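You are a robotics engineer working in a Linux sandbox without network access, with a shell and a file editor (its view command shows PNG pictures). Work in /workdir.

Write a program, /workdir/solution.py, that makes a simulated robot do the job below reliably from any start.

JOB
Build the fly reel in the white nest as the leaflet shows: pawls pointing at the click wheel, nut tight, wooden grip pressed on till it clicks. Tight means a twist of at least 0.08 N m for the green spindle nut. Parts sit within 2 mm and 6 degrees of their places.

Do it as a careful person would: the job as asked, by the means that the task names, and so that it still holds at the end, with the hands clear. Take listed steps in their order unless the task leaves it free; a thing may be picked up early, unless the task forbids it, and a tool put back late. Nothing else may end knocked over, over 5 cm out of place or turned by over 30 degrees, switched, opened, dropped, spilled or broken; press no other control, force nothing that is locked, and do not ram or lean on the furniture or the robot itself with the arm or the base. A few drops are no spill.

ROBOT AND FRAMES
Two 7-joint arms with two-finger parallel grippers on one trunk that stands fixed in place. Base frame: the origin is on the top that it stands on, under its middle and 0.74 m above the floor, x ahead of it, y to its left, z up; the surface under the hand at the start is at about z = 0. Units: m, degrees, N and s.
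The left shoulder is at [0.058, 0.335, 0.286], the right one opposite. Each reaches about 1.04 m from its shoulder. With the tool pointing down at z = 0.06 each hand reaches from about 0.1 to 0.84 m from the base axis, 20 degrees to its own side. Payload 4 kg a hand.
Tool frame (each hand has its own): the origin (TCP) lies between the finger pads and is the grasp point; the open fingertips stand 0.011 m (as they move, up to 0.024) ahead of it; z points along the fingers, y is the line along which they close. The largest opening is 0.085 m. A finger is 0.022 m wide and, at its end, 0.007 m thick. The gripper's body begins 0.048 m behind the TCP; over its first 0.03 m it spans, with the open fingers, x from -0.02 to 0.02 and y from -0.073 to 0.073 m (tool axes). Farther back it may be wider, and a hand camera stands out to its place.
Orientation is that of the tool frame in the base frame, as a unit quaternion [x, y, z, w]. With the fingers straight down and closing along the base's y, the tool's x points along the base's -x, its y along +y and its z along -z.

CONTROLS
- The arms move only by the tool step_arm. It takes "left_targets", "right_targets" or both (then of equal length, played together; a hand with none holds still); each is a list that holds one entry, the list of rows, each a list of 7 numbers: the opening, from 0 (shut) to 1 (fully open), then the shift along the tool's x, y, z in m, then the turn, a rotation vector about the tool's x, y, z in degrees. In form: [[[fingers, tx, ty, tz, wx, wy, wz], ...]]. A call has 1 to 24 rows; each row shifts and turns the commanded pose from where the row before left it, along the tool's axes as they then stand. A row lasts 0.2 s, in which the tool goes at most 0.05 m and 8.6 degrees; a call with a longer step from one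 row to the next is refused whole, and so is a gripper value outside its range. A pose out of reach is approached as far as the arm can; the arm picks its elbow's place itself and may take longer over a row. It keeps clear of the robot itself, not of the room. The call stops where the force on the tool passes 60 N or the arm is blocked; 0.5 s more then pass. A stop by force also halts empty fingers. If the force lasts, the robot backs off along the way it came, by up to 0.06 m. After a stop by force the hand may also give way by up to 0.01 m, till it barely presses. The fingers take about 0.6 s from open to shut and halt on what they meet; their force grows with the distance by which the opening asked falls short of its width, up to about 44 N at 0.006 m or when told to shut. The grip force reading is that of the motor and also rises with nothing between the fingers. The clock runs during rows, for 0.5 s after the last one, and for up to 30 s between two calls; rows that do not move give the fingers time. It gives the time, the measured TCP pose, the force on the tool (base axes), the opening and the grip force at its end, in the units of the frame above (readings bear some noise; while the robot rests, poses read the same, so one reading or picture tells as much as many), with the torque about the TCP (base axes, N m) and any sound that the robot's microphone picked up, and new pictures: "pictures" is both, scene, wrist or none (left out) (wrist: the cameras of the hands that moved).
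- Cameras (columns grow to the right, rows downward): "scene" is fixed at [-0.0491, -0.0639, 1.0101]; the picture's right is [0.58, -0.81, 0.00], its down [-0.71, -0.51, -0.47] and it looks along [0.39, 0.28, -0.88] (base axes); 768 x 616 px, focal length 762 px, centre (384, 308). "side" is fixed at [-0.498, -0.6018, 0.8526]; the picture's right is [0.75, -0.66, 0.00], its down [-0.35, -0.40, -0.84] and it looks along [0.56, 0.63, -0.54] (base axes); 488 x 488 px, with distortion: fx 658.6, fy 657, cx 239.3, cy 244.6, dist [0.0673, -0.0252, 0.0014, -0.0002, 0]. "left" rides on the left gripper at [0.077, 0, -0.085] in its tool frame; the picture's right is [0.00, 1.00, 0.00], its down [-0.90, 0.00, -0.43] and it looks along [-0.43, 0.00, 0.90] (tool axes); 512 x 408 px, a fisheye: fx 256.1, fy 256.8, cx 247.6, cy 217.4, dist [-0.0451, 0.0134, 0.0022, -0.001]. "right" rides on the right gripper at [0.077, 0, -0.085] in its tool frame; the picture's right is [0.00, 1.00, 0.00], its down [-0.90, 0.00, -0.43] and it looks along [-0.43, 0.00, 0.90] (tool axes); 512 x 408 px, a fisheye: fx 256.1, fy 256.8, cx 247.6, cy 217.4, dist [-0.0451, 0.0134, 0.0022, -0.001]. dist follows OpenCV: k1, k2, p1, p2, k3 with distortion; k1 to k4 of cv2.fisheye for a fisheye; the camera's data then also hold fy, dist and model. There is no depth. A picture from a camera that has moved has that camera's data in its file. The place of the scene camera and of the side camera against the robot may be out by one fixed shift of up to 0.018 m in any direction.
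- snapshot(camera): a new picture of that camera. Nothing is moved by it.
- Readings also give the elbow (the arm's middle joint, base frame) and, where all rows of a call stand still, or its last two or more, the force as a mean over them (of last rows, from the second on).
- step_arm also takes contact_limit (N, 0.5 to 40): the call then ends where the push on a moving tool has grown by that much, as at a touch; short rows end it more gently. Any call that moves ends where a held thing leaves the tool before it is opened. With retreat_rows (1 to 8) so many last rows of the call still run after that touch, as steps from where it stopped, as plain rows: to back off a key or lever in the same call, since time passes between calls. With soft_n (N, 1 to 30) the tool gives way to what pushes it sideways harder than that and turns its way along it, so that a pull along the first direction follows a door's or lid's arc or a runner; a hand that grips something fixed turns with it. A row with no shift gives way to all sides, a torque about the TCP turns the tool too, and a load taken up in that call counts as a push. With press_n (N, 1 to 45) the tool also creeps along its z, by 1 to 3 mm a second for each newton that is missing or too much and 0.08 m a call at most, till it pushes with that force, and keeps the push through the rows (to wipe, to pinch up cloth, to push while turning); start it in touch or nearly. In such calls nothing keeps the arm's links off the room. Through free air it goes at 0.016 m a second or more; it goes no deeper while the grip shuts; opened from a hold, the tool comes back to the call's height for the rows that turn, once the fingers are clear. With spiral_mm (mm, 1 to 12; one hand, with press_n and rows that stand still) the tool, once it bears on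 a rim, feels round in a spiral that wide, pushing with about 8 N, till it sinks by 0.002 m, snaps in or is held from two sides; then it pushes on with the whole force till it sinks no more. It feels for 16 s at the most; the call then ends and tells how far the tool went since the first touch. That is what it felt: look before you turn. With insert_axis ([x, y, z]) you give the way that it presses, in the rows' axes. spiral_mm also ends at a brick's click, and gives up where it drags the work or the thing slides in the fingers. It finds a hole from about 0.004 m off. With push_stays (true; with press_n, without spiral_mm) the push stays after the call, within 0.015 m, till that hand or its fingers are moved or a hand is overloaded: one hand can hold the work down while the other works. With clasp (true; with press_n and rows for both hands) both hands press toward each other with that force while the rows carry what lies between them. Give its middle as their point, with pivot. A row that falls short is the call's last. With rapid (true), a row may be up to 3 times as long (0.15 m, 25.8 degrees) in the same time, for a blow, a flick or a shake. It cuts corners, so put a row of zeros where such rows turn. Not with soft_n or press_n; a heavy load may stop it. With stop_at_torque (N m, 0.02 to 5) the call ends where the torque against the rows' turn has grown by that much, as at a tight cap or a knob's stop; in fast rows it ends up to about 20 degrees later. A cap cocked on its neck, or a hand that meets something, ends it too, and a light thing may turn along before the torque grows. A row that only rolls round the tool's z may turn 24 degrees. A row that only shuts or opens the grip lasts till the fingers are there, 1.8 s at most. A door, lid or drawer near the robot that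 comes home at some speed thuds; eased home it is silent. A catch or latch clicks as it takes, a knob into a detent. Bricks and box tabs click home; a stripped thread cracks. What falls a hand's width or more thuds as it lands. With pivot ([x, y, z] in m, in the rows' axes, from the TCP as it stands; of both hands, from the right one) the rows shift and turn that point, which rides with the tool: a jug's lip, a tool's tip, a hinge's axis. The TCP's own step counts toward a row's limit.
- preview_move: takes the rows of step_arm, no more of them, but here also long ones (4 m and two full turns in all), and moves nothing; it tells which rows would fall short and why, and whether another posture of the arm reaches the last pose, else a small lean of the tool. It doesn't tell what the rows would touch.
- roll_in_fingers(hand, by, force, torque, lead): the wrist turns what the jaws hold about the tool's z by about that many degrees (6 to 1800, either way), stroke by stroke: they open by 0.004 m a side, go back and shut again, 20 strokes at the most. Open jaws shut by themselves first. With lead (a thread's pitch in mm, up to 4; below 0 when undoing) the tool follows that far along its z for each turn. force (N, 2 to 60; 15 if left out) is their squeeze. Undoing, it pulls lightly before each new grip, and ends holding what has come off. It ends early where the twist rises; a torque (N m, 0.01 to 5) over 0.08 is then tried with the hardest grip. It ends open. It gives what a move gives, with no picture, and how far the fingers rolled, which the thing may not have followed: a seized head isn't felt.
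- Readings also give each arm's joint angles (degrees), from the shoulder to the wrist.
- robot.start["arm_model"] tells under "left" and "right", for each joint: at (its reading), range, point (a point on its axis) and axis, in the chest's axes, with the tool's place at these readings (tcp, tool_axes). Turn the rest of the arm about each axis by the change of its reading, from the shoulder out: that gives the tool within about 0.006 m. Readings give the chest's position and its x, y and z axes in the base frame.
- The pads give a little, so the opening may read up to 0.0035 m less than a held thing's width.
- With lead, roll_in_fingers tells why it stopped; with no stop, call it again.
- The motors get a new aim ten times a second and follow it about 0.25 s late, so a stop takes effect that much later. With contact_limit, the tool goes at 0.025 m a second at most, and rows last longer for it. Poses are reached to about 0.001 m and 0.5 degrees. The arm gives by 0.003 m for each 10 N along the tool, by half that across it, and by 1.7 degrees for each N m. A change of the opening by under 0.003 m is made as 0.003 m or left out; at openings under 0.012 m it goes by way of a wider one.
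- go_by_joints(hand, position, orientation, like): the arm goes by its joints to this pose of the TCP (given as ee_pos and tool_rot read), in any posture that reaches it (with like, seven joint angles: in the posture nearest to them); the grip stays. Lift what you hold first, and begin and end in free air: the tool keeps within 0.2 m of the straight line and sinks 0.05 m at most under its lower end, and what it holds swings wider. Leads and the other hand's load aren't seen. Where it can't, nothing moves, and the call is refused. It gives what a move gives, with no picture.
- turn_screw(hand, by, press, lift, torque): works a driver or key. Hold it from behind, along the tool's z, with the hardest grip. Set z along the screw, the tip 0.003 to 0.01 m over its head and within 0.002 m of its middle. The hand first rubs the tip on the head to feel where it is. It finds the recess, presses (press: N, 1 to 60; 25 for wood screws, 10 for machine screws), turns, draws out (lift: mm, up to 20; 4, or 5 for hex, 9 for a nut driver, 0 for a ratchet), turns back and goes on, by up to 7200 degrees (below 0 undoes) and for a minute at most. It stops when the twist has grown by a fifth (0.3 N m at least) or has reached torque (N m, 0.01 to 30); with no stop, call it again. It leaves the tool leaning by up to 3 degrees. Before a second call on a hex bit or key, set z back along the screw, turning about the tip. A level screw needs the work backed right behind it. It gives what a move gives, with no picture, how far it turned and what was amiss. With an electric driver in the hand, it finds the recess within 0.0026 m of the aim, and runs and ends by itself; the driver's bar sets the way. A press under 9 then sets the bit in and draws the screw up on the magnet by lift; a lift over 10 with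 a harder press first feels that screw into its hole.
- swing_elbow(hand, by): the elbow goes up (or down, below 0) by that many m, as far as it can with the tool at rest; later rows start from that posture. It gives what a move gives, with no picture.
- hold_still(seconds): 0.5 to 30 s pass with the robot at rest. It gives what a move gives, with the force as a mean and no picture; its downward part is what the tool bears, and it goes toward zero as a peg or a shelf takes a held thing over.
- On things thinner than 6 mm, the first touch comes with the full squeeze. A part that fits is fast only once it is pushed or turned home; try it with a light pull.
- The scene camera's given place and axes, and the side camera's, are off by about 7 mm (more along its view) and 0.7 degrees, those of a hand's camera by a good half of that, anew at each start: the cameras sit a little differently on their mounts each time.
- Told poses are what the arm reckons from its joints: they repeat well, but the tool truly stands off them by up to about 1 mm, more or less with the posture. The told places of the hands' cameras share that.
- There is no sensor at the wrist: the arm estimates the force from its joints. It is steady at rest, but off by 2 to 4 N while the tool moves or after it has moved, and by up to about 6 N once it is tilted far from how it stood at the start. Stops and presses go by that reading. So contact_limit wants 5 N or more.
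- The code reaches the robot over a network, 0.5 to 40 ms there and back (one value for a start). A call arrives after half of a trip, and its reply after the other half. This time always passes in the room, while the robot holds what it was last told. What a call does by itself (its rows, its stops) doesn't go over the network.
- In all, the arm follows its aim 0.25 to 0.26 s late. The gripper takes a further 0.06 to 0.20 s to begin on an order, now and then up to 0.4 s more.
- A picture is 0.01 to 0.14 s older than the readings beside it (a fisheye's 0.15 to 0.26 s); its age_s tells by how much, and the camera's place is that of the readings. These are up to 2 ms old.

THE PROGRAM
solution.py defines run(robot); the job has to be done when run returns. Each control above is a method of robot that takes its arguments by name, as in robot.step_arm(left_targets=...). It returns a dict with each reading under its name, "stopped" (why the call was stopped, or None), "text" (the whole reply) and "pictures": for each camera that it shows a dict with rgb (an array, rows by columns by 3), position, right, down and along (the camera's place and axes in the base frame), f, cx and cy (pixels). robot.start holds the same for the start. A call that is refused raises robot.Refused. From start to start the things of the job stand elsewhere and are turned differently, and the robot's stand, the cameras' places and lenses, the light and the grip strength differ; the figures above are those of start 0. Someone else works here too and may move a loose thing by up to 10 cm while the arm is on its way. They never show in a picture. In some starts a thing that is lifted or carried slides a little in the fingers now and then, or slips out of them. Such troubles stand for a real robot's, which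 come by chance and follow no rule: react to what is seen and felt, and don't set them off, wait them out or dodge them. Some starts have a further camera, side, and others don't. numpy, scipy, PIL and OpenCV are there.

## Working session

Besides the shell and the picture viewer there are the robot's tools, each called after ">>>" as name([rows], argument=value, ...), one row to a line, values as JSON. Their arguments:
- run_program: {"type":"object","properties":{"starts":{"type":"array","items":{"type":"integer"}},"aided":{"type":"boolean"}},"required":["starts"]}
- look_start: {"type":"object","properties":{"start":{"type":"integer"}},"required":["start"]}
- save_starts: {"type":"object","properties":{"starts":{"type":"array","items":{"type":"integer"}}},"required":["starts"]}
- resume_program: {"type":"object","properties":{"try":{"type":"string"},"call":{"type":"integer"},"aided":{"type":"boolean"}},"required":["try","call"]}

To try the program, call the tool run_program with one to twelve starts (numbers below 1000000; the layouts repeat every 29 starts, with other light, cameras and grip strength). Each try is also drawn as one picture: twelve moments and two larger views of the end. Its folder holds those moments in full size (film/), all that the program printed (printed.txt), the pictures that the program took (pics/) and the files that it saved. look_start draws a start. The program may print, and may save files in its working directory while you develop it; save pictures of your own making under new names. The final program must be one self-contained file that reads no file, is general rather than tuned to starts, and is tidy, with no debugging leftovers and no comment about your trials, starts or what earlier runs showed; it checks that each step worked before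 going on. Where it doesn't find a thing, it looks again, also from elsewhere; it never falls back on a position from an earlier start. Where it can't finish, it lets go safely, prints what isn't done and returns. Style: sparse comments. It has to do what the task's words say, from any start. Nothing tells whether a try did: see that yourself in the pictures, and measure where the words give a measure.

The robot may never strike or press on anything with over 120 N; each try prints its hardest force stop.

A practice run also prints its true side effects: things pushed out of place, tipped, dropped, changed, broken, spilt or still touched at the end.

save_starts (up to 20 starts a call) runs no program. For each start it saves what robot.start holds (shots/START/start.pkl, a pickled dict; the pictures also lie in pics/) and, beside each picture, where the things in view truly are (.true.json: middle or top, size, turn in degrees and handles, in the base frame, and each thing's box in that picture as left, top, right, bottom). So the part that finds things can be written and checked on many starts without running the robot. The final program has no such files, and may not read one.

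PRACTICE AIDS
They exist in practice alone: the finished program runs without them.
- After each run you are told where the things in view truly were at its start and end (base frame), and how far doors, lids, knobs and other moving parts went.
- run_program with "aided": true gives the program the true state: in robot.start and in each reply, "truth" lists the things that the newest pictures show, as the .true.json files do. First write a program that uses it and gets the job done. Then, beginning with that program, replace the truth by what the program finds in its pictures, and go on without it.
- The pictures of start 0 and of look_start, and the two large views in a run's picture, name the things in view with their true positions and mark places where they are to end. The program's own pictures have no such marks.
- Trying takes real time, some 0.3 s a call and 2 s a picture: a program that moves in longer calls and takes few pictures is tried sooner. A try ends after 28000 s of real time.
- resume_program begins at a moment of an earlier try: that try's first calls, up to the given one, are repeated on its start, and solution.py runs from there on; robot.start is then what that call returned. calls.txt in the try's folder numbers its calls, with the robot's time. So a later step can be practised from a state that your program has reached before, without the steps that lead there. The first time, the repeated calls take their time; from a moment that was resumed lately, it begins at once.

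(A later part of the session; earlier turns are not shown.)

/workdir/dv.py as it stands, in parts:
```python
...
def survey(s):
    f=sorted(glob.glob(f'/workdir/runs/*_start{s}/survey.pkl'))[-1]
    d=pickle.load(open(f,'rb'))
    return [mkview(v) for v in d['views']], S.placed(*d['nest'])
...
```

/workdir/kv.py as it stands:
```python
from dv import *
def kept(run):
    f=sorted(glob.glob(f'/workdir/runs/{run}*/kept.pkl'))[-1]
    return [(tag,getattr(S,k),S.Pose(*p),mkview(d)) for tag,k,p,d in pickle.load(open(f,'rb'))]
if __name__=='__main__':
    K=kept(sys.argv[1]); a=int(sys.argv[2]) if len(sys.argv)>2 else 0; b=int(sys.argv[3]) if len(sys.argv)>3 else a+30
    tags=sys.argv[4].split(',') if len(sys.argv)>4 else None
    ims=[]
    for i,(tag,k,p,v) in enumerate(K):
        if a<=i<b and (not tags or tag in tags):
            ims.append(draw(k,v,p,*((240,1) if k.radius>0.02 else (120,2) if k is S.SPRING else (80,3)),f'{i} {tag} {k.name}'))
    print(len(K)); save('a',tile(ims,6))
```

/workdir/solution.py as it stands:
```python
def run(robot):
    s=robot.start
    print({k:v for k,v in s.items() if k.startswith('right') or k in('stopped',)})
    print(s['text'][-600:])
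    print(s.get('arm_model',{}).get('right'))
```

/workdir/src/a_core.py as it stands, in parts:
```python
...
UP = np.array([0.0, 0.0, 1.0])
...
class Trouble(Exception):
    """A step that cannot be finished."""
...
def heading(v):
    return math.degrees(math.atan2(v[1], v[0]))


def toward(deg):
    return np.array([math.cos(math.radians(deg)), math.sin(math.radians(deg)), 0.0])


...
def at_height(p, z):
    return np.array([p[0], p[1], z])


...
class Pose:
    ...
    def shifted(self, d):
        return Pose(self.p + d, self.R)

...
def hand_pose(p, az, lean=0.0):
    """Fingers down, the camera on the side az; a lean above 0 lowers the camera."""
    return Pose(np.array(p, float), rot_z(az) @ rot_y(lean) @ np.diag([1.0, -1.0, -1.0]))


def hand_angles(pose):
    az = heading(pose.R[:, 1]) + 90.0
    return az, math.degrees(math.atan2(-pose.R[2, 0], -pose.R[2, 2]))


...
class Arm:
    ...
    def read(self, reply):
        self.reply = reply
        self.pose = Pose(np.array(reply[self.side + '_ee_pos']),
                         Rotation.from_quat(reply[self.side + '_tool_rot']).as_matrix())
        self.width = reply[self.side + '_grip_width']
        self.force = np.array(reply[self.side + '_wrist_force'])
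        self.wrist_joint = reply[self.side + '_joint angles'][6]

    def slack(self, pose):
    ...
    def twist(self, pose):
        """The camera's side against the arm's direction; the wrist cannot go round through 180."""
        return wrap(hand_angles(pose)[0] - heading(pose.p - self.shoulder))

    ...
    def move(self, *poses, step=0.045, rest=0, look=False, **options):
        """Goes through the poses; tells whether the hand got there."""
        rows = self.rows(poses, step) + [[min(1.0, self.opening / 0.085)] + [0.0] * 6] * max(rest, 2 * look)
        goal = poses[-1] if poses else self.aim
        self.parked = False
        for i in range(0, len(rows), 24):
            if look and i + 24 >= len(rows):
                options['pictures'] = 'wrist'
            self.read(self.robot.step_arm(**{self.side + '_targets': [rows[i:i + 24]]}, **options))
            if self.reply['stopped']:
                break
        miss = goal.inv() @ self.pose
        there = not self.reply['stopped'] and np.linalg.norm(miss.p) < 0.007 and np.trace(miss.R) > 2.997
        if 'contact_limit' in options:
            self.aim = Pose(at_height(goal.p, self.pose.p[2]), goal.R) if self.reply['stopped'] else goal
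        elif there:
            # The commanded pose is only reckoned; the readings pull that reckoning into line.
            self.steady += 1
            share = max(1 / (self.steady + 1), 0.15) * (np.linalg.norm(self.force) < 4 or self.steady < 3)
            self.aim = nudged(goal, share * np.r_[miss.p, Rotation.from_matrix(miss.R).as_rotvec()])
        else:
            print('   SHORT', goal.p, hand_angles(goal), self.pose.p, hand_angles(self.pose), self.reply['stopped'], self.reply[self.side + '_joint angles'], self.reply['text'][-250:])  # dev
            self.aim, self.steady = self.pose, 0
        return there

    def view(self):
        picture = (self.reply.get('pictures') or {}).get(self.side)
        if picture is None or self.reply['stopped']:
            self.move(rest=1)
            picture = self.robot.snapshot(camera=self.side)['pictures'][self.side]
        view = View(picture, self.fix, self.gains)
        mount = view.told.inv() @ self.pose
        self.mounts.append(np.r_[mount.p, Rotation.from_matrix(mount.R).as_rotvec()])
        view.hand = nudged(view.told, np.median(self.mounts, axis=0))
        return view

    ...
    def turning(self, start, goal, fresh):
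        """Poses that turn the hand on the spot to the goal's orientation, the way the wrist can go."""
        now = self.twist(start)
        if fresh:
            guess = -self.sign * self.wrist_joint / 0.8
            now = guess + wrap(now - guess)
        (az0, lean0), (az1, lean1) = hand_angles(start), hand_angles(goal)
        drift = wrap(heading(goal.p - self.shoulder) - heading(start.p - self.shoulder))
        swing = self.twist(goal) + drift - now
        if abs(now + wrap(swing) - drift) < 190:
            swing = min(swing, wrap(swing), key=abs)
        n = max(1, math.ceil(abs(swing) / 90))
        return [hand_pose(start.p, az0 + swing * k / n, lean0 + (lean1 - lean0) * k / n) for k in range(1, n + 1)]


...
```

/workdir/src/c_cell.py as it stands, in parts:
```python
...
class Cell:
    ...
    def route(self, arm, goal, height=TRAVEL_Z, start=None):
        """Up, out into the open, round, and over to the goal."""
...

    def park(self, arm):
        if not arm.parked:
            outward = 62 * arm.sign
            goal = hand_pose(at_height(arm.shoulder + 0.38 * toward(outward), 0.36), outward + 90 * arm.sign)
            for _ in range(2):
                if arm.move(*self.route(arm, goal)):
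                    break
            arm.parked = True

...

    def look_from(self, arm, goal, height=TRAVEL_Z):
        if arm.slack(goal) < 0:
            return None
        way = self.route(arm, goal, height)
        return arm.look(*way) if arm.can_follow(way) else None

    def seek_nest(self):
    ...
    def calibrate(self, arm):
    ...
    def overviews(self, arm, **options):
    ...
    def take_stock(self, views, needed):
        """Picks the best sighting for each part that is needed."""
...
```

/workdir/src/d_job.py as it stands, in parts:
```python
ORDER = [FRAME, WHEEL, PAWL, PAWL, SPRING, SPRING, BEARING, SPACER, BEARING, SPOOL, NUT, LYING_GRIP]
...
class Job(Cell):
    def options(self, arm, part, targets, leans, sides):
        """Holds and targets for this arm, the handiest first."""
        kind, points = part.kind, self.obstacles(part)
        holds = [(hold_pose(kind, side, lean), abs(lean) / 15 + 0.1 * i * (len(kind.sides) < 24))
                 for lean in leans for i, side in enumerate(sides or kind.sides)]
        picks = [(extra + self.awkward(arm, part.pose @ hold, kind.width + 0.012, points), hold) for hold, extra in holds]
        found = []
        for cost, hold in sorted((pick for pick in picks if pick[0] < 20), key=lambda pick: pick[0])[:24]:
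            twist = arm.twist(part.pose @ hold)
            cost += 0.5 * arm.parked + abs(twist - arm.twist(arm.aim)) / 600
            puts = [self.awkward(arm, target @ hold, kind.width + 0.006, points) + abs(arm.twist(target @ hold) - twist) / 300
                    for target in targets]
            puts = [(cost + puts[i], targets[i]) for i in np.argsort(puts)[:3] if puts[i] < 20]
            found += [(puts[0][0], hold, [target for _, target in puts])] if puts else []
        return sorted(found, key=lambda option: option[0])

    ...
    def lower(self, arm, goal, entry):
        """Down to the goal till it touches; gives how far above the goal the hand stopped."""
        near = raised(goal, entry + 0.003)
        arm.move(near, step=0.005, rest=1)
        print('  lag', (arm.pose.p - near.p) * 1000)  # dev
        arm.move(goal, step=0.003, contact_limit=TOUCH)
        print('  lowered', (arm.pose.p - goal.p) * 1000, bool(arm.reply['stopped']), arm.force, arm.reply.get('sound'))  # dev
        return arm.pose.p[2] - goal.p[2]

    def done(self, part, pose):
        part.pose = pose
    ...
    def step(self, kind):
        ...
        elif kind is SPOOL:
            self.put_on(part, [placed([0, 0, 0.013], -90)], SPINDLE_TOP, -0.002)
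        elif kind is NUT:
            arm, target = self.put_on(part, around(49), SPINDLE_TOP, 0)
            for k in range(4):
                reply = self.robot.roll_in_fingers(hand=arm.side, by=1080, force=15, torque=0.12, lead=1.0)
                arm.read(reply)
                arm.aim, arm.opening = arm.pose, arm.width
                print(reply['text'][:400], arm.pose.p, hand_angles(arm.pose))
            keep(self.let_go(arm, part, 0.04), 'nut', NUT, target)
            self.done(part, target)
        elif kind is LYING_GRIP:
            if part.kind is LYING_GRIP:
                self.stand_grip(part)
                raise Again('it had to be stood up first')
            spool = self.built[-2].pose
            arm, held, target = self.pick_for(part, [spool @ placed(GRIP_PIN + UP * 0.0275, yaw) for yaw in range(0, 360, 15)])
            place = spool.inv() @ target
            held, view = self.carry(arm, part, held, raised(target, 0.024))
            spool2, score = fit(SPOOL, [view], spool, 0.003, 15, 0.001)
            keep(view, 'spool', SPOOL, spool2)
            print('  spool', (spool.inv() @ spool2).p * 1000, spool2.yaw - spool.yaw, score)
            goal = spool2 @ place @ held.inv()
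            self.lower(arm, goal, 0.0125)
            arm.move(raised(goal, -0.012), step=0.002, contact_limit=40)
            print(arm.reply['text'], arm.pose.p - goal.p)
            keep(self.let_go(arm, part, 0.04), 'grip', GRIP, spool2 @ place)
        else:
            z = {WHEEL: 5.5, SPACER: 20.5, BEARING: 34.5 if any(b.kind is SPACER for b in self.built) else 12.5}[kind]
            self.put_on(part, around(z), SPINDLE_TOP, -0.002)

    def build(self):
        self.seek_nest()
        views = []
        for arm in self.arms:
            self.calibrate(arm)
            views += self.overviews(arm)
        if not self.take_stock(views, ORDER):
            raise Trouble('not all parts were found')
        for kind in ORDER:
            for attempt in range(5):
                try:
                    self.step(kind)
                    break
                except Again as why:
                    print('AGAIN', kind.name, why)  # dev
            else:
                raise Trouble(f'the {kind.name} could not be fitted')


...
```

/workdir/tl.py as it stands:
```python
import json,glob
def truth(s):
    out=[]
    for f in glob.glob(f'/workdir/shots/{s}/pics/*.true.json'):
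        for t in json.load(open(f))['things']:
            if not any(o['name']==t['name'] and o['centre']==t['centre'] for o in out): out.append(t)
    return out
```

```bash
cd /workdir && cat src/a_core.py > solution.py && cat >> solution.py <<'EOF'
np.set_printoptions(precision=3, suppress=True, linewidth=200)
def run(robot):
    arm=Arm(robot,'right'); J=lambda t: print(t, arm.pose.p, np.round(hand_angles(arm.pose)), arm.reply['right_joint angles'], arm.reply['time_s'])
    def go(p,twist):
        az=heading(np.array(p)-arm.shoulder); g=hand_pose(p,az+twist)
        arm.read(robot.go_by_joints(hand='right',position=list(map(float,g.p)),orientation=Rotation.from_matrix(g.R).as_quat().tolist(),like=[-arm.sign*az,20,0,85,0,75,-arm.sign*twist])); arm.aim=g; J('go')
    arm.move(raised(arm.aim,0.12)); J('up')
    go([0.42,-0.05,0.36],0)
    print(arm.reply['text'][-300:])
    for p,az in (([0.36,0.08,0.1],180),([0.1,0.05,0.1],0),([0.36,0.08,0.1],90),([0.25,-0.15,0.1],90),([0.36,0.08,0.1],0),([0.2,0.2,0.1],100),([0.36,0.08,0.1],0),([0.45,-0.1,0.33],0),([0.5,-0.4,0.33],0),([0.25,-0.83,0.33],-60),([0.5,-0.4,0.33],0),([0.45,-0.1,0.33],0),([0.36,0.08,0.1],0)):
        arm.move(hand_pose(p,az)); J('mv')
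    arm.read(robot.swing_elbow(hand='right',by=0.2)); J('swing'); print(arm.reply['text'][-200:])
def raised(pose, by):
    return pose.shifted(UP * by)
EOF
```

```text
(no output)
```

>>> resume_program(try="012_start31", call=110)

```text
start 31: the program ran to its end; ended at 310 s after 16 calls; force stops 0; side effects: none; picture: runs/014_start31/film.png
truly, at the start (base frame, m): fly reel frame middle [0.31, 0.289, 0.031], turned 3.0 degrees; bronze click wheel middle [0.219, 0.065, 0.004], turned -128.0 degrees; red pawl middle [0.168, -0.001, 0.004], turned -35.0 degrees; pawl spring middle [0.219, 0.196, 0.004], turned -3.0 degrees; small spool bearing middle [0.269, -0.06, 0.004], turned 60.0 degrees; red pawl middle [0.19, -0.083, 0.004], turned -58.0 degrees; pawl spring middle [0.087, 0.042, 0.004], turned -175.0 degrees; small spool bearing middle [0.201, 0.142, 0.004], turned 52.0 degrees; brass bearing spacer middle [0.45, 0.272, 0.007], turned -21.0 degrees; fly reel spool middle [0.424, -0.068, 0.02], turned 67.0 degrees; green spindle nut middle [0.139, 0.084, 0.007], turned -92.0 degrees; wooden grip middle [0.266, 0.038, 0.007], turned -30.0 degrees; fly reel leaflet middle [0.627, 0.055, 0.133], turned -95.0 degrees; knurled rotor nut middle [0.362, -0.266, 0.007], turned -95.0 degrees; rusty bearing middle [0.292, -0.26, 0.006], turned -95.0 degrees; care kit case middle [0.358, 0.598, 0.012], turned -95.0 degrees
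truly, at the end (base frame, m): fly reel frame middle [0.362, 0.08, 0.037], turned -95.0 degrees; bronze click wheel middle [0.354, 0.081, 0.016], turned -149.0 degrees; red pawl middle [0.355, 0.101, 0.014], turned 80.0 degrees; pawl spring middle [0.219, 0.196, 0.004], turned -3.0 degrees; small spool bearing middle [0.269, -0.06, 0.004], turned 60.0 degrees; red pawl middle [0.352, 0.06, 0.014], turned -93.0 degrees; pawl spring middle [0.087, 0.042, 0.004], turned -175.0 degrees; small spool bearing middle [0.201, 0.142, 0.004], turned 52.0 degrees; brass bearing spacer middle [0.45, 0.272, 0.007], turned -21.0 degrees; fly reel spool middle [0.424, -0.068, 0.02], turned 67.0 degrees; green spindle nut middle [0.139, 0.084, 0.007], turned -92.0 degrees; wooden grip middle [0.266, 0.038, 0.007], turned -30.0 degrees; fly reel leaflet middle [0.627, 0.055, 0.133], turned -95.0 degrees; pink swab carton middle [0.178, 0.658, 0.031], turned -95.0 degrees; gear brush middle [0.19, 0.791, 0.045], turned -95.0 degrees; white oiler middle [0.171, 0.59, 0.04], turned -95.0 degrees
up [ 0.282 -0.035  0.353] [103.  -0.] [171.2, -29.7, 85.8, 91.5, 29.9, 90.6, 16.9] 261.1
go [ 0.42 -0.05  0.36] [39. -0.] [38.1, 19.6, 0.5, 72.7, -0.1, 87.5, 1.2] 267.7
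4, 0.7, -0.4]
right_moment: [-0.24, -0.03, 0.06]
right_grip_width: 0.0853
right_grip_force: 0.1
right_joint angles: [38.1, 19.6, 0.5, 72.7, -0.1, 87.5, 1.2]
right_elbow: [0.1741, -0.247, 0.6819]
chest position: [0.0002, -0.0001, 0.2858]
chest axes: [[1.0, 0.0, 0.0], [0.0, 1.0, 0.0], [0.0, 0.0, 1.0]]
mv [0.36  0.08  0.101] [180.   0.] [35.4, 43.6, -30.8, 89.7, 25.8, 54.0, 105.4] 271.8
mv [0.1   0.05  0.101] [ 0. -0.] [96.9, 27.2, 17.8, 116.5, -13.2, 37.8, -70.5] 277.0
mv [0.361 0.079 0.101] [90.  0.] [49.1, 39.8, -7.1, 90.1, 5.8, 50.7, 32.1] 279.9
mv [ 0.25  -0.15   0.101] [90.  0.] [35.2, 16.8, -9.7, 136.1, 6.1, 27.7, 40.2] 282.4
mv [0.36  0.08  0.101] [ 0. -0.] [63.9, 39.9, 16.5, 90.7, -13.3, 51.6, -42.6] 285.3
mv [0.2   0.2   0.102] [100.   0.] [70.0, 44.1, -9.3, 81.1, 8.2, 55.3, 18.4] 289.2
mv [0.36  0.079 0.101] [-0. -0.] [63.8, 39.6, 16.5, 91.4, -13.5, 50.8, -42.6] 292.4
mv [ 0.45 -0.1   0.33] [-0. -0.] [45.7, 19.9, 22.6, 78.9, -7.5, 82.7, -23.4] 295.0
mv [ 0.499 -0.4    0.33 ] [-0. -0.] [12.6, 19.6, 31.6, 80.7, -10.2, 82.5, 18.8] 297.7
mv [ 0.249 -0.829  0.33 ] [-60.   0.] [-45.6, 36.3, 50.5, 60.7, -27.3, 93.9, 28.1] 300.8
mv [ 0.499 -0.401  0.33 ] [ 0. -0.] [13.1, 19.7, 33.1, 80.7, -10.9, 82.7, 19.8] 304.5
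mv [ 0.451 -0.101  0.33 ] [-0. -0.] [46.2, 20.1, 23.7, 78.8, -8.0, 82.7, -22.9] 307.2
mv [0.36  0.079 0.099] [-0. -0.] [64.6, 39.9, 17.7, 91.2, -14.4, 51.1, -41.7] 309.3
swing [0.36  0.079 0.1  ] [-0. -0.] [64.5, 39.8, 17.7, 91.3, -14.5, 51.1, -41.6] 310.1
lbow: [0.182, -0.0881, 0.608]
right hand out of reach, approached as far as the arm can: row 1
chest position: [0.0002, -0.0001, 0.2858]
chest axes: [[1.0, 0.0, 0.0], [0.0, 1.0, 0.0], [0.0, 0.0, 1.0]]
```

```bash
cd /workdir && cat > /tmp/l.py <<'EOF'
from dv import *
import collections
for s in range(29):
    T=truth(s)
    d={t['name']:t for t in T}
    n=[t for t in T if 'nest' in t['name']]
    l=d.get('fly reel leaflet')
    tall=[(t['name'][:14],np.round(t['centre'][:2],2).tolist(),round(t['centre'][2]+t['size'][2]/2,2)) for t in T if t['centre'][2]+t['size'][2]/2>0.15 and 'fly reel' not in t['name']]
    print(s, l and (np.round(l['centre'][:2],2), l['yaw']), tall)
EOF
python3 /tmp/l.py 2>&1 | head -40 || PYTHONPATH=/workdir python3 /tmp/l.py
```

```text
0 None [('care kit leafl', [0.45, 0.84], 0.27)]
1 (array([0.61, 0.22]), -92.0) [('care kit leafl', [0.59, 0.71], 0.27)]
2 (array([0.63, 0.06]), -95.0) [('care kit leafl', [0.62, 0.62], 0.27)]
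3 None []
4 (array([0.59, 0.03]), -97.0) []
5 (array([0.58, 0.06]), -86.0) [('care kit leafl', [0.48, 0.68], 0.27)]
6 (array([0.61, 0.05]), -94.0) [('care kit leafl', [0.59, 0.62], 0.27)]
7 None []
8 (array([0.61, 0.04]), -95.0) []
9 (array([0.6 , 0.03]), -96.0) []
10 (array([ 0.58, -0.  ]), -93.0) [('care kit leafl', [0.58, 0.63], 0.27)]
11 None [('care kit leafl', [0.57, 0.7], 0.27)]
12 (array([0.58, 0.11]), -91.0) []
13 (array([0.57, 0.11]), -88.0) []
14 (array([0.61, 0.2 ]), -85.0) []
15 (array([0.6 , 0.17]), -87.0) [('care kit leafl', [0.52, 0.72], 0.27)]
16 (array([0.59, 0.2 ]), -83.0) []
17 (array([0.62, 0.01]), -96.0) [('care kit leafl', [0.63, 0.57], 0.27)]
18 None [('care kit leafl', [0.51, 0.67], 0.27)]
19 (array([0.59, 0.14]), -86.0) [('care kit leafl', [0.5, 0.7], 0.27)]
20 (array([0.59, 0.08]), -92.0) [('care kit leafl', [0.55, 0.64], 0.27)]
21 (array([0.6 , 0.19]), -91.0) [('care kit leafl', [0.55, 0.75], 0.27)]
22 (array([0.62, 0.14]), -96.0) []
23 (array([0.58, 0.09]), -91.0) [('care kit leafl', [0.53, 0.66], 0.27)]
24 (array([0.64, 0.07]), -97.0) []
25 (array([0.54, 0.34]), -90.0) []
26 (array([0.61, 0.12]), -85.0) []
27 (array([0.56, 0.07]), -89.0) [('care kit leafl', [0.5, 0.65], 0.27)]
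28 (array([0.52, 0.13]), -83.0) []
```

View /workdir/runs/014_start31/film.png

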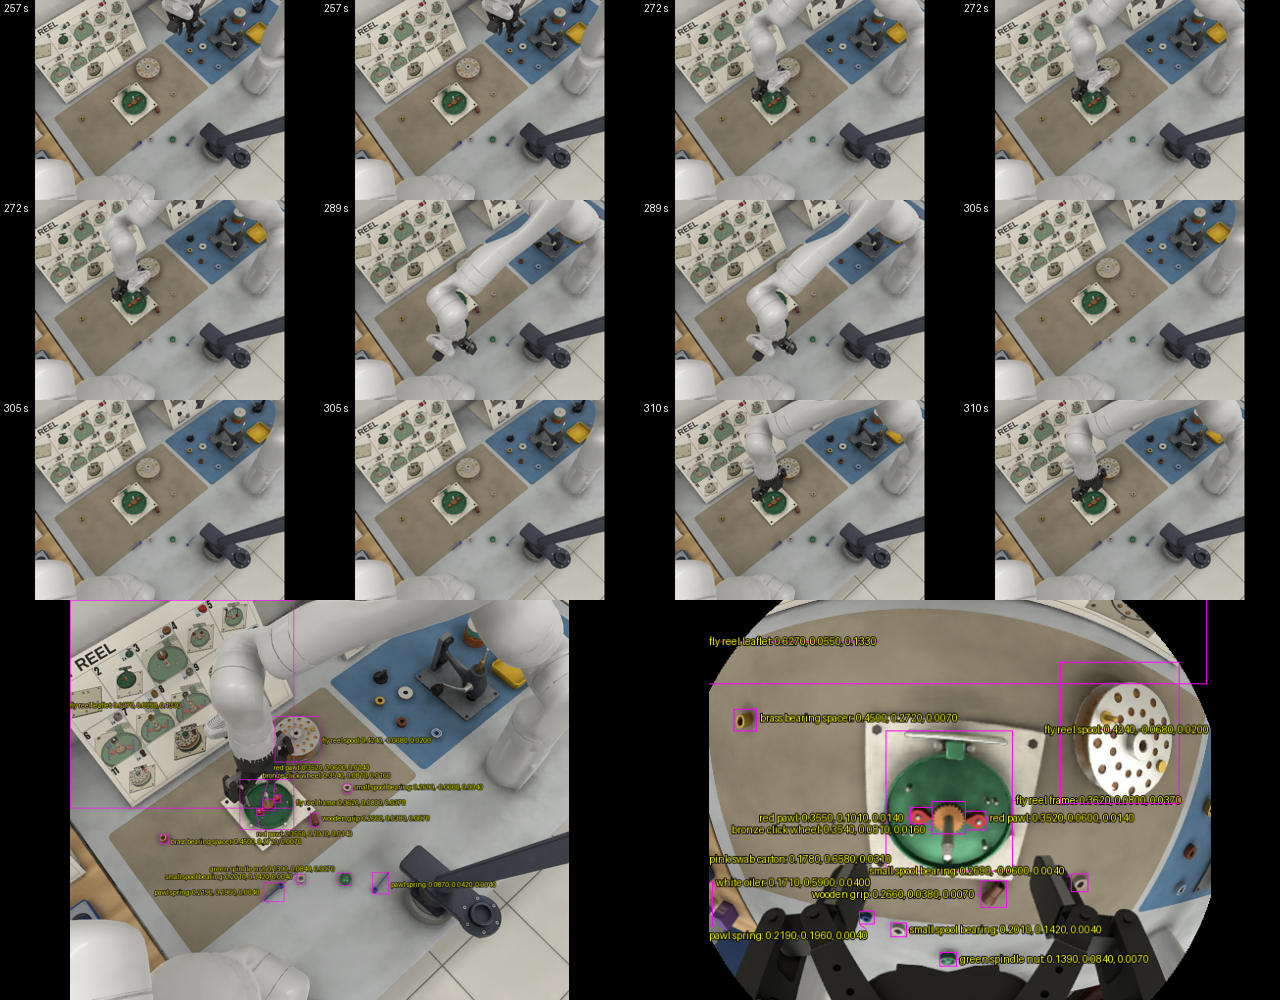

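```bash
cd /workdir && head -3 runs/014_start31/calls.txt; tail -2 runs/014_start31/calls.txt
cat > src/dev_keep.py <<'EOF'


import pickle, base64, zlib
np.set_printoptions(precision=2, suppress=True, linewidth=200)
KEPT, STATES = [], []
RESUME = None
def keep(v, tag, kind, pose):
    d = dict(v.__dict__); d['gains'] = np.ones(3); d['rgb'] = np.clip(v.rgb, 0, 255).astype(np.uint8)
    for k in ('told', 'pose', 'hand'): d[k] = (d[k].p, d[k].R)
    KEPT.append((tag, [n for n, k in globals().items() if k is kind][0], (pose.p, pose.R), d))
class Counted:
    def __init__(self, robot): self.r, self.n, self.start = robot, 0, robot.start
    def __getattr__(self, name):
        f = getattr(self.r, name)
        if name == 'Refused': return f
        def call(**k):
            self.n += 1
            return f(**k)
        return call
import io
def dump_job(job, label):
    class P(pickle.Pickler):
        def persistent_id(self, o):
            if isinstance(o, Counted): return 'robot'
            if isinstance(o, Kind) or isinstance(o, type) and o.__module__ == __name__:
                return [n for n, k in globals().items() if k is o][0]
            if isinstance(o, dict) and 'time_s' in o: return 'reply'
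            if isinstance(o, View): return 'none'
    b = io.BytesIO(); P(b).dump(job.__dict__)
    STATES.append((label, job.robot.n, b.getvalue()))
    print('== state', len(STATES) - 1, label, 'call', job.robot.n)
def load_job(job):
    if not RESUME: return False
    class U(pickle.Unpickler):
        def persistent_load(self, n):
            return {'robot': job.robot, 'reply': job.robot.start, 'none': None}[n] if n in ('robot', 'reply', 'none') else globals()[n]
    job.robot.n = RESUME[0]
    old = U(io.BytesIO(zlib.decompress(base64.b64decode(RESUME[1])))).load()
    for new_arm, old_arm in zip(job.arms, old['arms']):
        for k, v in new_arm.__dict__.items(): old_arm.__dict__.setdefault(k, v)
    job.__dict__.update(old)
    return True
def dev_end():
    pickle.dump(KEPT, open('kept.pkl', 'wb')); pickle.dump(STATES, open('states.pkl', 'wb'))
EOF
cat > mk.sh <<'EOF'
#!/bin/sh
# mk.sh | mk.sh final | mk.sh resume RUN STATE
cd /workdir
if [ "$1" = final ]; then cat src/a_core.py src/b_parts.py src/c_cell.py src/d_job.py | grep -v '# dev$' > solution.py
else cat src/a_core.py src/b_parts.py src/c_cell.py src/dev_keep.py src/d_job.py > solution.py; fi
if [ "$1" = resume ]; then python3 - "$2" "$3" <<'PY'
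import sys,glob,pickle,base64,zlib
f=sorted(glob.glob(f'runs/{sys.argv[1]}*/states.pkl'))[-1]
label,n,b=pickle.load(open(f,'rb'))[int(sys.argv[2])]
open('solution.py','a').write(f'\nRESUME=({n},{base64.b64encode(zlib.compress(b))!r})\n')
print('resume',f.split('/')[1],'call',n,label)
PY
fi
python3 -c "import solution" && wc -l solution.py
EOF
python3 - <<'EOF'
import re
p='/workdir/src/a_core.py'; s=open(p).read()
s=s.replace("""        self.wrist_joint = reply[self.side + '_joint angles'][6]
""","""        self.joints = reply[self.side + '_joint angles']
""")
s=s.replace("-self.sign * self.wrist_joint / 0.8","-self.sign * self.joints[6] / 0.8")
s=s.replace("""    def view(self):
""","""    def unwind(self, pose):
        \"\"\"Goes by the joints to a pose in free air, with the elbow upright.\"\"\"
        like = [-self.sign * heading(pose.p - self.shoulder), 20, 0, 85, 0, 75, -self.sign * self.twist(pose)]
        try:
            self.read(self.robot.go_by_joints(hand=self.side, position=pose.p.tolist(), like=like,
                                              orientation=Rotation.from_matrix(pose.R).as_quat().tolist()))
        except self.robot.Refused:
            return
        print('   unwound', self.joints)  # dev
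        self.aim, self.steady = self.pose, 0

    def view(self):
""")
open(p,'w').write(s)
p='/workdir/src/c_cell.py'; s=open(p).read()
a=s.index("    def park(self"); b=s.index("    def look_from")
s=s[:a]+'''    def stand_by(self, arm, bearing):
        """To a high pose at this bearing from the shoulder, where the arm can sort out its posture."""
        goal = hand_pose(at_height(arm.shoulder + 0.5 * toward(bearing), 0.35), bearing + 45 * arm.sign)
        there = arm.move(*self.route(arm, goal, 0.35))
        print('   stand by', arm.side, there, arm.joints)  # dev
        if (not there or arm.joints[1] < 5 or abs(arm.joints[2]) > 70) and arm.pose.p[2] > 0.3:
            arm.unwind(goal)

    def park(self, arm):
        if not arm.parked:
            self.stand_by(arm, 70 * arm.sign)
            arm.parked = True

    def use(self, arm):
        for other in self.arms:
            if other is not arm:
                self.park(other)
        if arm.parked:
            self.stand_by(arm, -50 * arm.sign)

'''+s[b:]
open(p,'w').write(s)
p='/workdir/src/d_job.py'; s=open(p).read()
a=s.index("    def build(self")
s=s[:a]+'''    def survey(self):
        self.seek_nest()
        views = []
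        for arm in self.arms:
            self.calibrate(arm)
            views += self.overviews(arm)
        if not self.take_stock(views, ORDER):
            raise Trouble('not all parts were found')

    def build(self):
        load_job(self)  # dev
        if not self.nest:
            self.survey()
        for kind in ORDER[len(self.built):]:
            for attempt in range(5):
                try:
                    dump_job(self, kind.name)  # dev
                    self.step(kind)
                    break
                except Again as why:
                    print('AGAIN', kind.name, why)  # dev
            else:
                raise Trouble(f'the {kind.name} could not be fitted')


def run(robot):
    robot = Counted(robot)  # dev
    job = Job(robot)
    try:
        job.build()
    except Trouble as trouble:
        print('Not finished:', trouble)
    finally:  # dev
        dev_end()  # dev
    for arm in job.arms:
        job.park(arm)
'''
s=s.replace("cost += 0.5 * arm.parked + abs","cost += 1.5 * arm.parked + abs")
open(p,'w').write(s)
EOF
./mk.sh
```

```text
1 5.4 s step_arm
2 11.4 s step_arm
3 13.2 s step_arm
125 309.3 s step_arm
126 310.1 s swing_elbow
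1121 solution.py
```

>>> run_program(starts=[31])

```text
start 31: the program ran to its end; ended at 485 s after 230 calls; force stops 0; side effects: none; picture: runs/015_start31/film.png
truly, at the start (base frame, m): fly reel frame middle [0.31, 0.289, 0.031], turned 3.0 degrees; bronze click wheel middle [0.219, 0.065, 0.004], turned -128.0 degrees; red pawl middle [0.168, -0.001, 0.004], turned -35.0 degrees; pawl spring middle [0.219, 0.196, 0.004], turned -3.0 degrees; small spool bearing middle [0.269, -0.06, 0.004], turned 60.0 degrees; red pawl middle [0.19, -0.083, 0.004], turned -58.0 degrees; pawl spring middle [0.087, 0.042, 0.004], turned -175.0 degrees; small spool bearing middle [0.201, 0.142, 0.004], turned 52.0 degrees; brass bearing spacer middle [0.45, 0.272, 0.007], turned -21.0 degrees; fly reel spool middle [0.424, -0.068, 0.02], turned 67.0 degrees; green spindle nut middle [0.139, 0.084, 0.007], turned -92.0 degrees; wooden grip middle [0.266, 0.038, 0.007], turned -30.0 degrees; fly reel leaflet middle [0.627, 0.055, 0.133], turned -95.0 degrees; knurled rotor nut middle [0.362, -0.266, 0.007], turned -95.0 degrees; rusty bearing middle [0.292, -0.26, 0.006], turned -95.0 degrees; care kit case middle [0.358, 0.598, 0.012], turned -95.0 degrees
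truly, at the end (base frame, m): fly reel frame middle [0.363, 0.081, 0.037], turned -96.0 degrees; bronze click wheel middle [0.355, 0.082, 0.016], turned -104.0 degrees; red pawl middle [0.357, 0.103, 0.014], turned 84.0 degrees; pawl spring middle [0.348, 0.052, 0.014], turned -96.0 degrees; small spool bearing middle [0.355, 0.082, 0.057], turned 42.0 degrees; red pawl middle [0.353, 0.061, 0.014], turned -93.0 degrees; pawl spring middle [0.362, 0.112, 0.014], turned 84.0 degrees; small spool bearing middle [0.236, 0.096, 0.004], turned -34.0 degrees; brass bearing spacer middle [0.356, 0.081, 0.068], turned -1.0 degrees; fly reel spool middle [0.356, 0.08, 0.067], turned -77.0 degrees; green spindle nut middle [0.43, -0.13, 0.007], turned 37.0 degrees; wooden grip middle [0.377, -0.023, 0.013], turned -32.0 degrees; gear brush middle [0.19, 0.791, 0.045], turned -95.0 degrees; green cleaner flask middle [0.196, 0.847, 0.04], turned -95.0 degrees; orange wax stick middle [0.262, 0.805, 0.028], turned -95.0 degrees; yellow grease jar middle [0.185, 0.733, 0.021], turned -95.0 degrees
ft_mean force: [0.09, -0.03, -1.47]
left_moment: [-0.01, -0.02, 0.17]
left_grip_width: 0.0175
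left_grip_force: 0.0
left_joint angles: [-44.5, 29.6, 45.7, 66.0, -20.6, 92.1, -29.6]
left_elbow: [0.2062, 0.484, 0.6491]
right_ee_pos: [0.3564, 0.0846, 0.1093]
right_tool_ [0.36 0.08 0.11] (32.99240971091118, 0.012257288495411196)
time_s: 430.8
left_ee_pos: [0.2366, 0.797, 0.3494]
left_tool_rot: [0.537, 0.843, 0.001, -0.001]
left_wrist_force: [0.2, 0.1, -1.4]
left_mean force: [0.06, 0.0, -1.47]
left_moment: [-0.04, -0.06, 0.15]
left_grip_width: 0.0175
left_grip_force: 0.0
left_joint angles: [-44.5, 29.6, 45.7, 66.0, -20.6, 92.1, -29.6]
left_elbow: [0.2062, 0.484, 0.6491]
right_ee_pos: [0.3564, 0.0846, 0.1092]
right_tool_rot [0.36 0.08 0.11] (32.99240971091118, 0.012257288495411196)
== state 12 grip call 203
plan grip right [-30. -55.] [-30.  31.] 3.8
  seen grip [ 0.7  -0.09] 0.6 0.47
  seen grip [-0.25 -0.03] 0.4 0.32
  down [-0.15 -0.14 -0.89] None [-1.7 -1.   0.5]
  closed 0.0151 0.28 [-0.32  0.03  0.81] 1.1
  carried 0.0151 0.41 [ 0.79 -0.11 -0.  ] -0.0 None
  set down [ 0.6   0.19 -0.3 ] True
  seen grip [0.61 0.  ] 0.0 0.55
AGAIN grip it had to be stood up first
== state 13 grip call 214
plan grip right [-30.  -0.] [-48.  -0.] 0.0
  seen grip [ 0.78 -0.25] 0.0 0.45
  seen grip [-0.48  0.36] 0.0 0.43
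  down [-0.2 -0.5 -0.5] None [-0.7  0.4 -1. ]
  closed 0.0151 0.26 [-0.07  0.07 -0.3 ] 0.0
  carried 0.0151 0.35 [-0.    0.06 -0.  ] 0.0 None
  spool [-2.02  0.79 -1.4 ] -1.4155682010915456 0.12182772424487953
  lag [ 0.02 -2.15  0.86]
  lowered [ 0.32 -2.45 13.16] True [-0.9 -1.5  2.2] None
time_s: 472.5
left_ee_pos: [0.2365, 0.797, 0.3496]
left_tool_rot: [0.537, 0.843, 0.001, -0.001]
left_wrist_force: [-0.1, 0.0, -1.5]
left_moment: [-0.06, -0.08, 0.18]
left_grip_width: 0.0175
left_grip_force: 0.1
left_joint angles: [-44.6, 29.6, 45.7, 66.0, -20.6, 92.1, -29.6]
left_elbow: [0.2062, 0.484, 0.6491]
right_ee_pos: [0.3533, 0.0424, 0.0889]
right_tool_rot: [0.907, -0.421, 0.004, -0.008]
right_wrist_force: [-3.5, -8.4, 32.9]
right_moment: [-0.4, 0.08, 0.37]
right_grip_width: 0.0151
right_grip_force: 39.1
right_joint angles: [49.8, 36.6, -3.1, 99.3, 3.1, 43.2, -104.2]
right_elbow: [0.2261, -0.142, 0.6238]
right joints allow a turn about the tool's z of: [130.0, -330.0]
chest position: [0.0001, -0.0001, 0.2858]
chest axes: [[1.0, 0.0, 0.0004], [0.0, 1.0, 0.0001], [-0.0004, -0.0001, 1.0]] [ 0. -0.  0.]
   stand by right True [-41.4, 32.9, 55.6, 64.5, -26.6, 94.8, -25.3]
```

```bash
cd /workdir && sed -n '/state 2/,/^time_s/p' runs/015_start31/printed.txt | cut -c1-160; grep -i -E "roll|twist|turn" runs/015_start31/printed.txt | head; python3 kv.py 015 10 90 hover,placed,nut,spool,grip
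```

```text
== state 2 pawl call 71
plan pawl left [-36.  -0.] [85. -0.] 3.3
  seen pawl [-0.07  0.16] 0.0 0.67
  seen pawl [ 0.2  -0.43] -1.2 0.44
  down [-0.26 -0.57  0.2 ] None [0.  0.9 0. ]
  closed 0.0119 0.17 [ 0.38  0.2  -0.14] 0.2
  carried 0.0119 0.21 [ 0.28 -0.62 -0.  ] 4.9 None
  frame [ 0.12 -0.56 -0.78] -0.54 0.27
  lag [-0.02  0.13 -0.12]
  lowered [-0.22  0.33  0.08] False [ 0.5  0.2 -1. ] None
  frame [ 0.09 -0.36 -0.92] 0.0 0.31
  placed [-0.26  0.56  0.  ] -3.3 0.83
== state 3 pawl call 84
plan pawl left [-60.  -0.] [265.  -0.] 3.3
  seen pawl [0.25 0.55] -0.9 0.63
  seen pawl [ 0.53 -0.1 ] 2.8 0.42
  down [-0.68  0.63 -0.2 ] None [-1.  -0.2  0.4]
  closed 0.0119 0.2 [-1.04 -0.12  0.04] -0.9
  carried 0.0119 0.24 [ 0.33  0.06 -0.  ] -0.0 None
  frame [-0.07 -0.   -1.12] 0.49 0.28
  lag [0.26 0.74 0.02]
  lowered [-0.14  0.44 -0.58] False [ 0.9  0.1 -0.7] None
  frame [ 0.1   0.93 -0.85] -0.67 0.35
  placed [-0.31 -0.14  0.  ] -0.9 0.81
== state 4 spring call 97
   stand by left True [-44.6, 29.7, 45.8, 65.9, -20.7, 92.2, -29.5]
   stand by right True [24.8, 33.0, -48.1, 63.5, 23.8, 92.9, -61.8]
plan spring right [102.  -0.] [10. -0.] 5.8
  seen spring [-1.75 -0.37] 0.2 0.58
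  seen spring [0.19 0.43] 0.2 0.54
  down [ 0.5  -0.07  0.4 ] None [-0.5  1.5 -0.2]
  closed 0.0108 0.36 [ 0.25  0.07 -0.15] 1.2
  carried 0.0108 0.58 [ 0.02 -0.47  0.  ] 0.8 None
  frame [-0.11  0.62 -0.2 ] -0.33 0.41
  lag [-0.27 -0.38  0.3 ]
  lowered [ 0.43 -0.28  0.7 ] False [-0.5 -0.1  2.5] None
  frame [-0.14 -0.43 -0.48] 0.26 0.5
  placed [1.26 0.15 0.  ] 0.0 0.57
== state 5 spring call 115
plan spring right [80. 30.] [45. 30.] 2.2
  seen spring [-0.28  0.43] -0.2 0.57
  seen spring [ 0.35 -0.03] 0.2 0.42
  down [-0.13  0.63 -0.96] None [-1.   0.3 -0.2]
  closed 0.0108 0.26 [0.51 0.19 1.05] -3.5
  carried 0.0108 0.31 [-0.15  0.   -0.  ] 0.3 None
  set down [-0.57  1.38 -0.01] True
  seen spring [-0.29  1.56] 3.2 0.48
AGAIN spring it had to be moved first
== state 6 spring call 126
plan spring right [78. -0.] [10. -0.] 3.9
  seen spring [ 0.03 -0.28] 0.5 0.6
  seen spring [-0.06  0.03] 0.2 0.45
  down [ 0.5   0.23 -0.3 ] None [-1.4  1.7 -1.5]
  closed 0.0108 0.24 [ 0.62 -0.07  0.1 ] 2.5
  carried 0.0108 0.49 [0.25 0.3  0.  ] -1.8 None
  frame [ 0.   -0.61  0.58] 0.88 0.18
  lag [0.01 0.01 0.38]
  lowered [-0.39 -0.59 -0.02] False [-0.2  0.4  0.4] None
  frame [ 0.   -0.35 -0.05] 0.18 0.35
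  placed [-1.41  0.26  0.  ] 0.2 0.62
== state 7 bearing call 138
plan bearing right [15. -0.] [10. -0.] 1.5
  seen bearing [0.51 0.94] 0.0 0.92
  seen bearing [0.07 0.07] 0.0 0.99
  down [-0.02 -0.62 -0.4 ] None [-0.9  1.   0.6]
  closed 0.0159 0.99 [ 0.01 -0.08  0.37] 0.1
  carried 0.0159 0.96 [0.1 0.  0. ] 0.0 None
  frame [-0.73 -0.18 -0.4 ] -0.16 0.36
  lag [ 0.14  0.08 -0.38]
  lowered [ 0.24 -0.32 39.22] True [-0.5  1.6 -0.1] None
  frame [-0.78 -0.41 -0.15] 0.0 0.47
  placed [ 4.6 -2.4  0. ] 0.0 0.19
== state 8 spacer call 150
plan spacer right [-30.  -0.] [-35.  -0.] 2.0
  seen spacer [0.24 0.09] 0.0 0.77
  seen spacer [-0.27 -0.34] 0.0 0.58
  down [-0.01 -0.29  0.4 ] None [ 0.1  1.8 -0.5]
  closed 0.0132 0.31 [-0.35  0.3  -0.61] -0.0
  carried 0.0132 0.32 [-0.51  0.41  0.  ] -0.0 None
  frame [-0.15 -0.36  0.02] -0.17 0.37
  lag [-0.38  0.19 -0.29]
  lowered [-0.38 -0.51 38.21] True [0.5 0.4 0.2] None
  frame [-0.41 -0.79  0.35] 0.0 0.44
  placed [ 3.05 -2.07  0.  ] 0.0 0.12
== state 9 bearing call 162
plan bearing right [-30.  -0.] [-50.  -0.] 0.2
  seen bearing [0.6  0.51] 0.0 0.82
  seen bearing [-0.07  0.  ] 0.0 0.7
  down [-0.33  0.4   0.2 ] None [-1.4  0.9  1. ]
  closed 0.0157 0.49 [ 0.6  -0.34 -0.4 ] -0.0
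  carried 0.0157 0.29 [-0.22  0.06  0.  ] -0.0 None
  frame [-0.74 -0.24  0.5 ] 0.16 0.34
  lag [0.87 0.7  5.65]
  lowered [-0.23  0.2  35.75] True [-1.3  2.1 -0.2] None
  frame [-0.27 -0.41  0.53] -0.19 0.41
  placed [-3.33 -3.04  0.  ] 0.0 0.12
== state 10 spool call 174
plan spool right [-8. -0.] [190.  -0.] 0.7
  seen spool [-0.65  0.6 ] 0.0 0.95
  seen spool [0.03 0.07] -0.2 0.82
  down [-0.08 -0.43  0.02] None [-1.   0.6  0.2]
  closed 0.0235 0.67 [-0.26  1.   -0.35] 0.6
  carried 0.0235 0.56 [ 0.26 -0.28 -0.  ] -0.3 None
  frame [-1.88 -0.82  1.25] 0.0 0.1
  lag [0.01 0.22 0.08]
  lowered [ 0.61  0.22 35.68] True [ 0.1  1.1 -0.2] None
  frame [-2.62 -1.34  1.4 ] 0.55 0.11
  placed [0.02 2.29 0.  ] 1.1 0.08
== state 11 nut call 187
plan nut right [165.  -0.] [145.  -0.] 0.1
  seen nut [ 0.   -0.24] 0.0 0.67
  seen nut [ 0.45 -0.11] 0.0 0.56
  down [-0.37  0.73 -0.56] None [-0.5  1.2  0.5]
  closed 0.0213 0.37 [-0.42  0.17  0.5 ] 0.0
   SHORT [0.35 0.08 0.11] (144.88332282005936, 0.0018833221560687334) [0.35 0.08 0.11] (145.44996243023678, -1.0527064934319836) None [20.9, 56.8, -65.6, 89.0, 
right_elbow: [0.3889, -0.2138, 0.5211]
right joints allow a turn about the tool's z of: [310.0, -140.0]
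chest position: [0.0002, -0.0001, 0.2858]
chest axes: [[1.0, 0.0, 0.0001], [0.0, 1.0, 0.0], [-0.0001, 0.0, 1.0]]
  carried 0.0213 0.31 [0.06 0.   0.  ] 0.0 None
  frame [0.52 1.05 1.55] -1.82 0.12
   SHORT [0.36 0.08 0.1 ] (143.06678280077983, 0.0018833221560696015) [0.35 0.09 0.11] (143.38314038580614, -0.32570229523102073) None [21.4, 56.6, -64.5, 89.3,
right_elbow: [0.3867, -0.2111, 0.522]
right joints allow a turn about the tool's z of: [310.0, -140.0]
chest position: [0.0001, -0.0001, 0.2858]
chest axes: [[1.0, 0.0, 0.0003], [0.0, 1.0, 0.0001], [-0.0003, -0.0001, 1.0]]
  lag [-4.58  4.14  7.94]
  lowered [-3.08  3.94 24.24] True [-2.6  0.9  3.6] None
time_s: 424.7
right joints allow a turn about the tool's z of: [310.0, -140.0]
right joints allow a turn about the tool's z of: [310.0, -140.0]
right joints allow a turn about the tool's z of: [130.0, -330.0]
88
```

View /workdir/v/a.png

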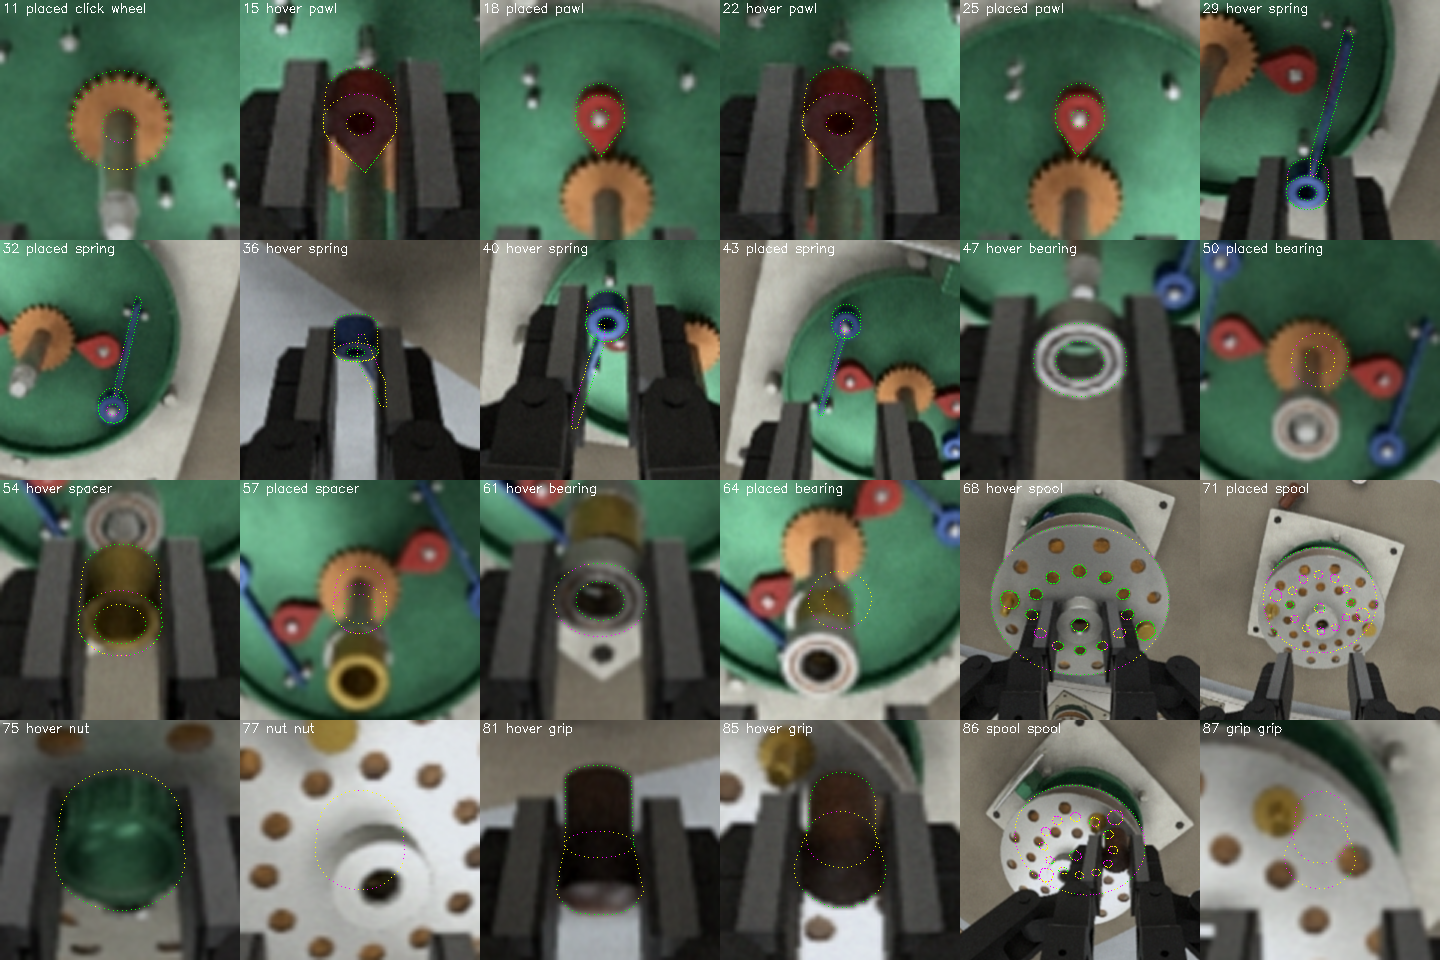

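```bash
cd /workdir && python3 - <<'EOF'
p='/workdir/src/d_job.py'; s=open(p).read()
s=s.replace("""        return arm.pose.p[2] - goal.p[2]

""","""        if arm.pose.p[2] - goal.p[2] > 0.006:
            reply = self.robot.step_arm(**{arm.side + '_targets': [[[0.0] * 7] * 3]}, press_n=8, spiral_mm=2)
            print({k: v for k, v in reply.items() if not k.startswith(('left_', 'chest', 'text', 'pictures', 'right_'))})  # dev
            arm.read(reply)
            arm.aim, arm.steady = arm.pose, 0
            print('  spiral', (arm.pose.p - goal.p) * 1000, arm.force)  # dev
        return arm.pose.p[2] - goal.p[2]

""")
s=s.replace("""                print(reply['text'][:400], arm.pose.p, hand_angles(arm.pose))
""","""                print({k: v for k, v in reply.items() if not k.startswith(('left_', 'chest', 'text', 'pictures', 'right_'))}, arm.pose.p * 1000, hand_angles(arm.pose))  # dev
""")
s=s.replace("print(arm.reply['text'], arm.pose.p - goal.p)","print({k: v for k, v in arm.reply.items() if not k.startswith(('left_', 'chest', 'text', 'pictures', 'right_'))}, arm.force, (arm.pose.p - goal.p) * 1000)  # dev")
open(p,'w').write(s)
p='/workdir/src/a_core.py'; s=open(p).read()
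s=s.replace("""self.reply[self.side + '_joint angles'], self.reply['text'][-250:])""","""self.joints, [(k, v) for k, v in self.reply.items() if 'reach' in k])""")
open(p,'w').write(s)
EOF
./mk.sh resume 015 7
```

```text
resume 015_start31 call 138 bearing
1129 solution.py
```

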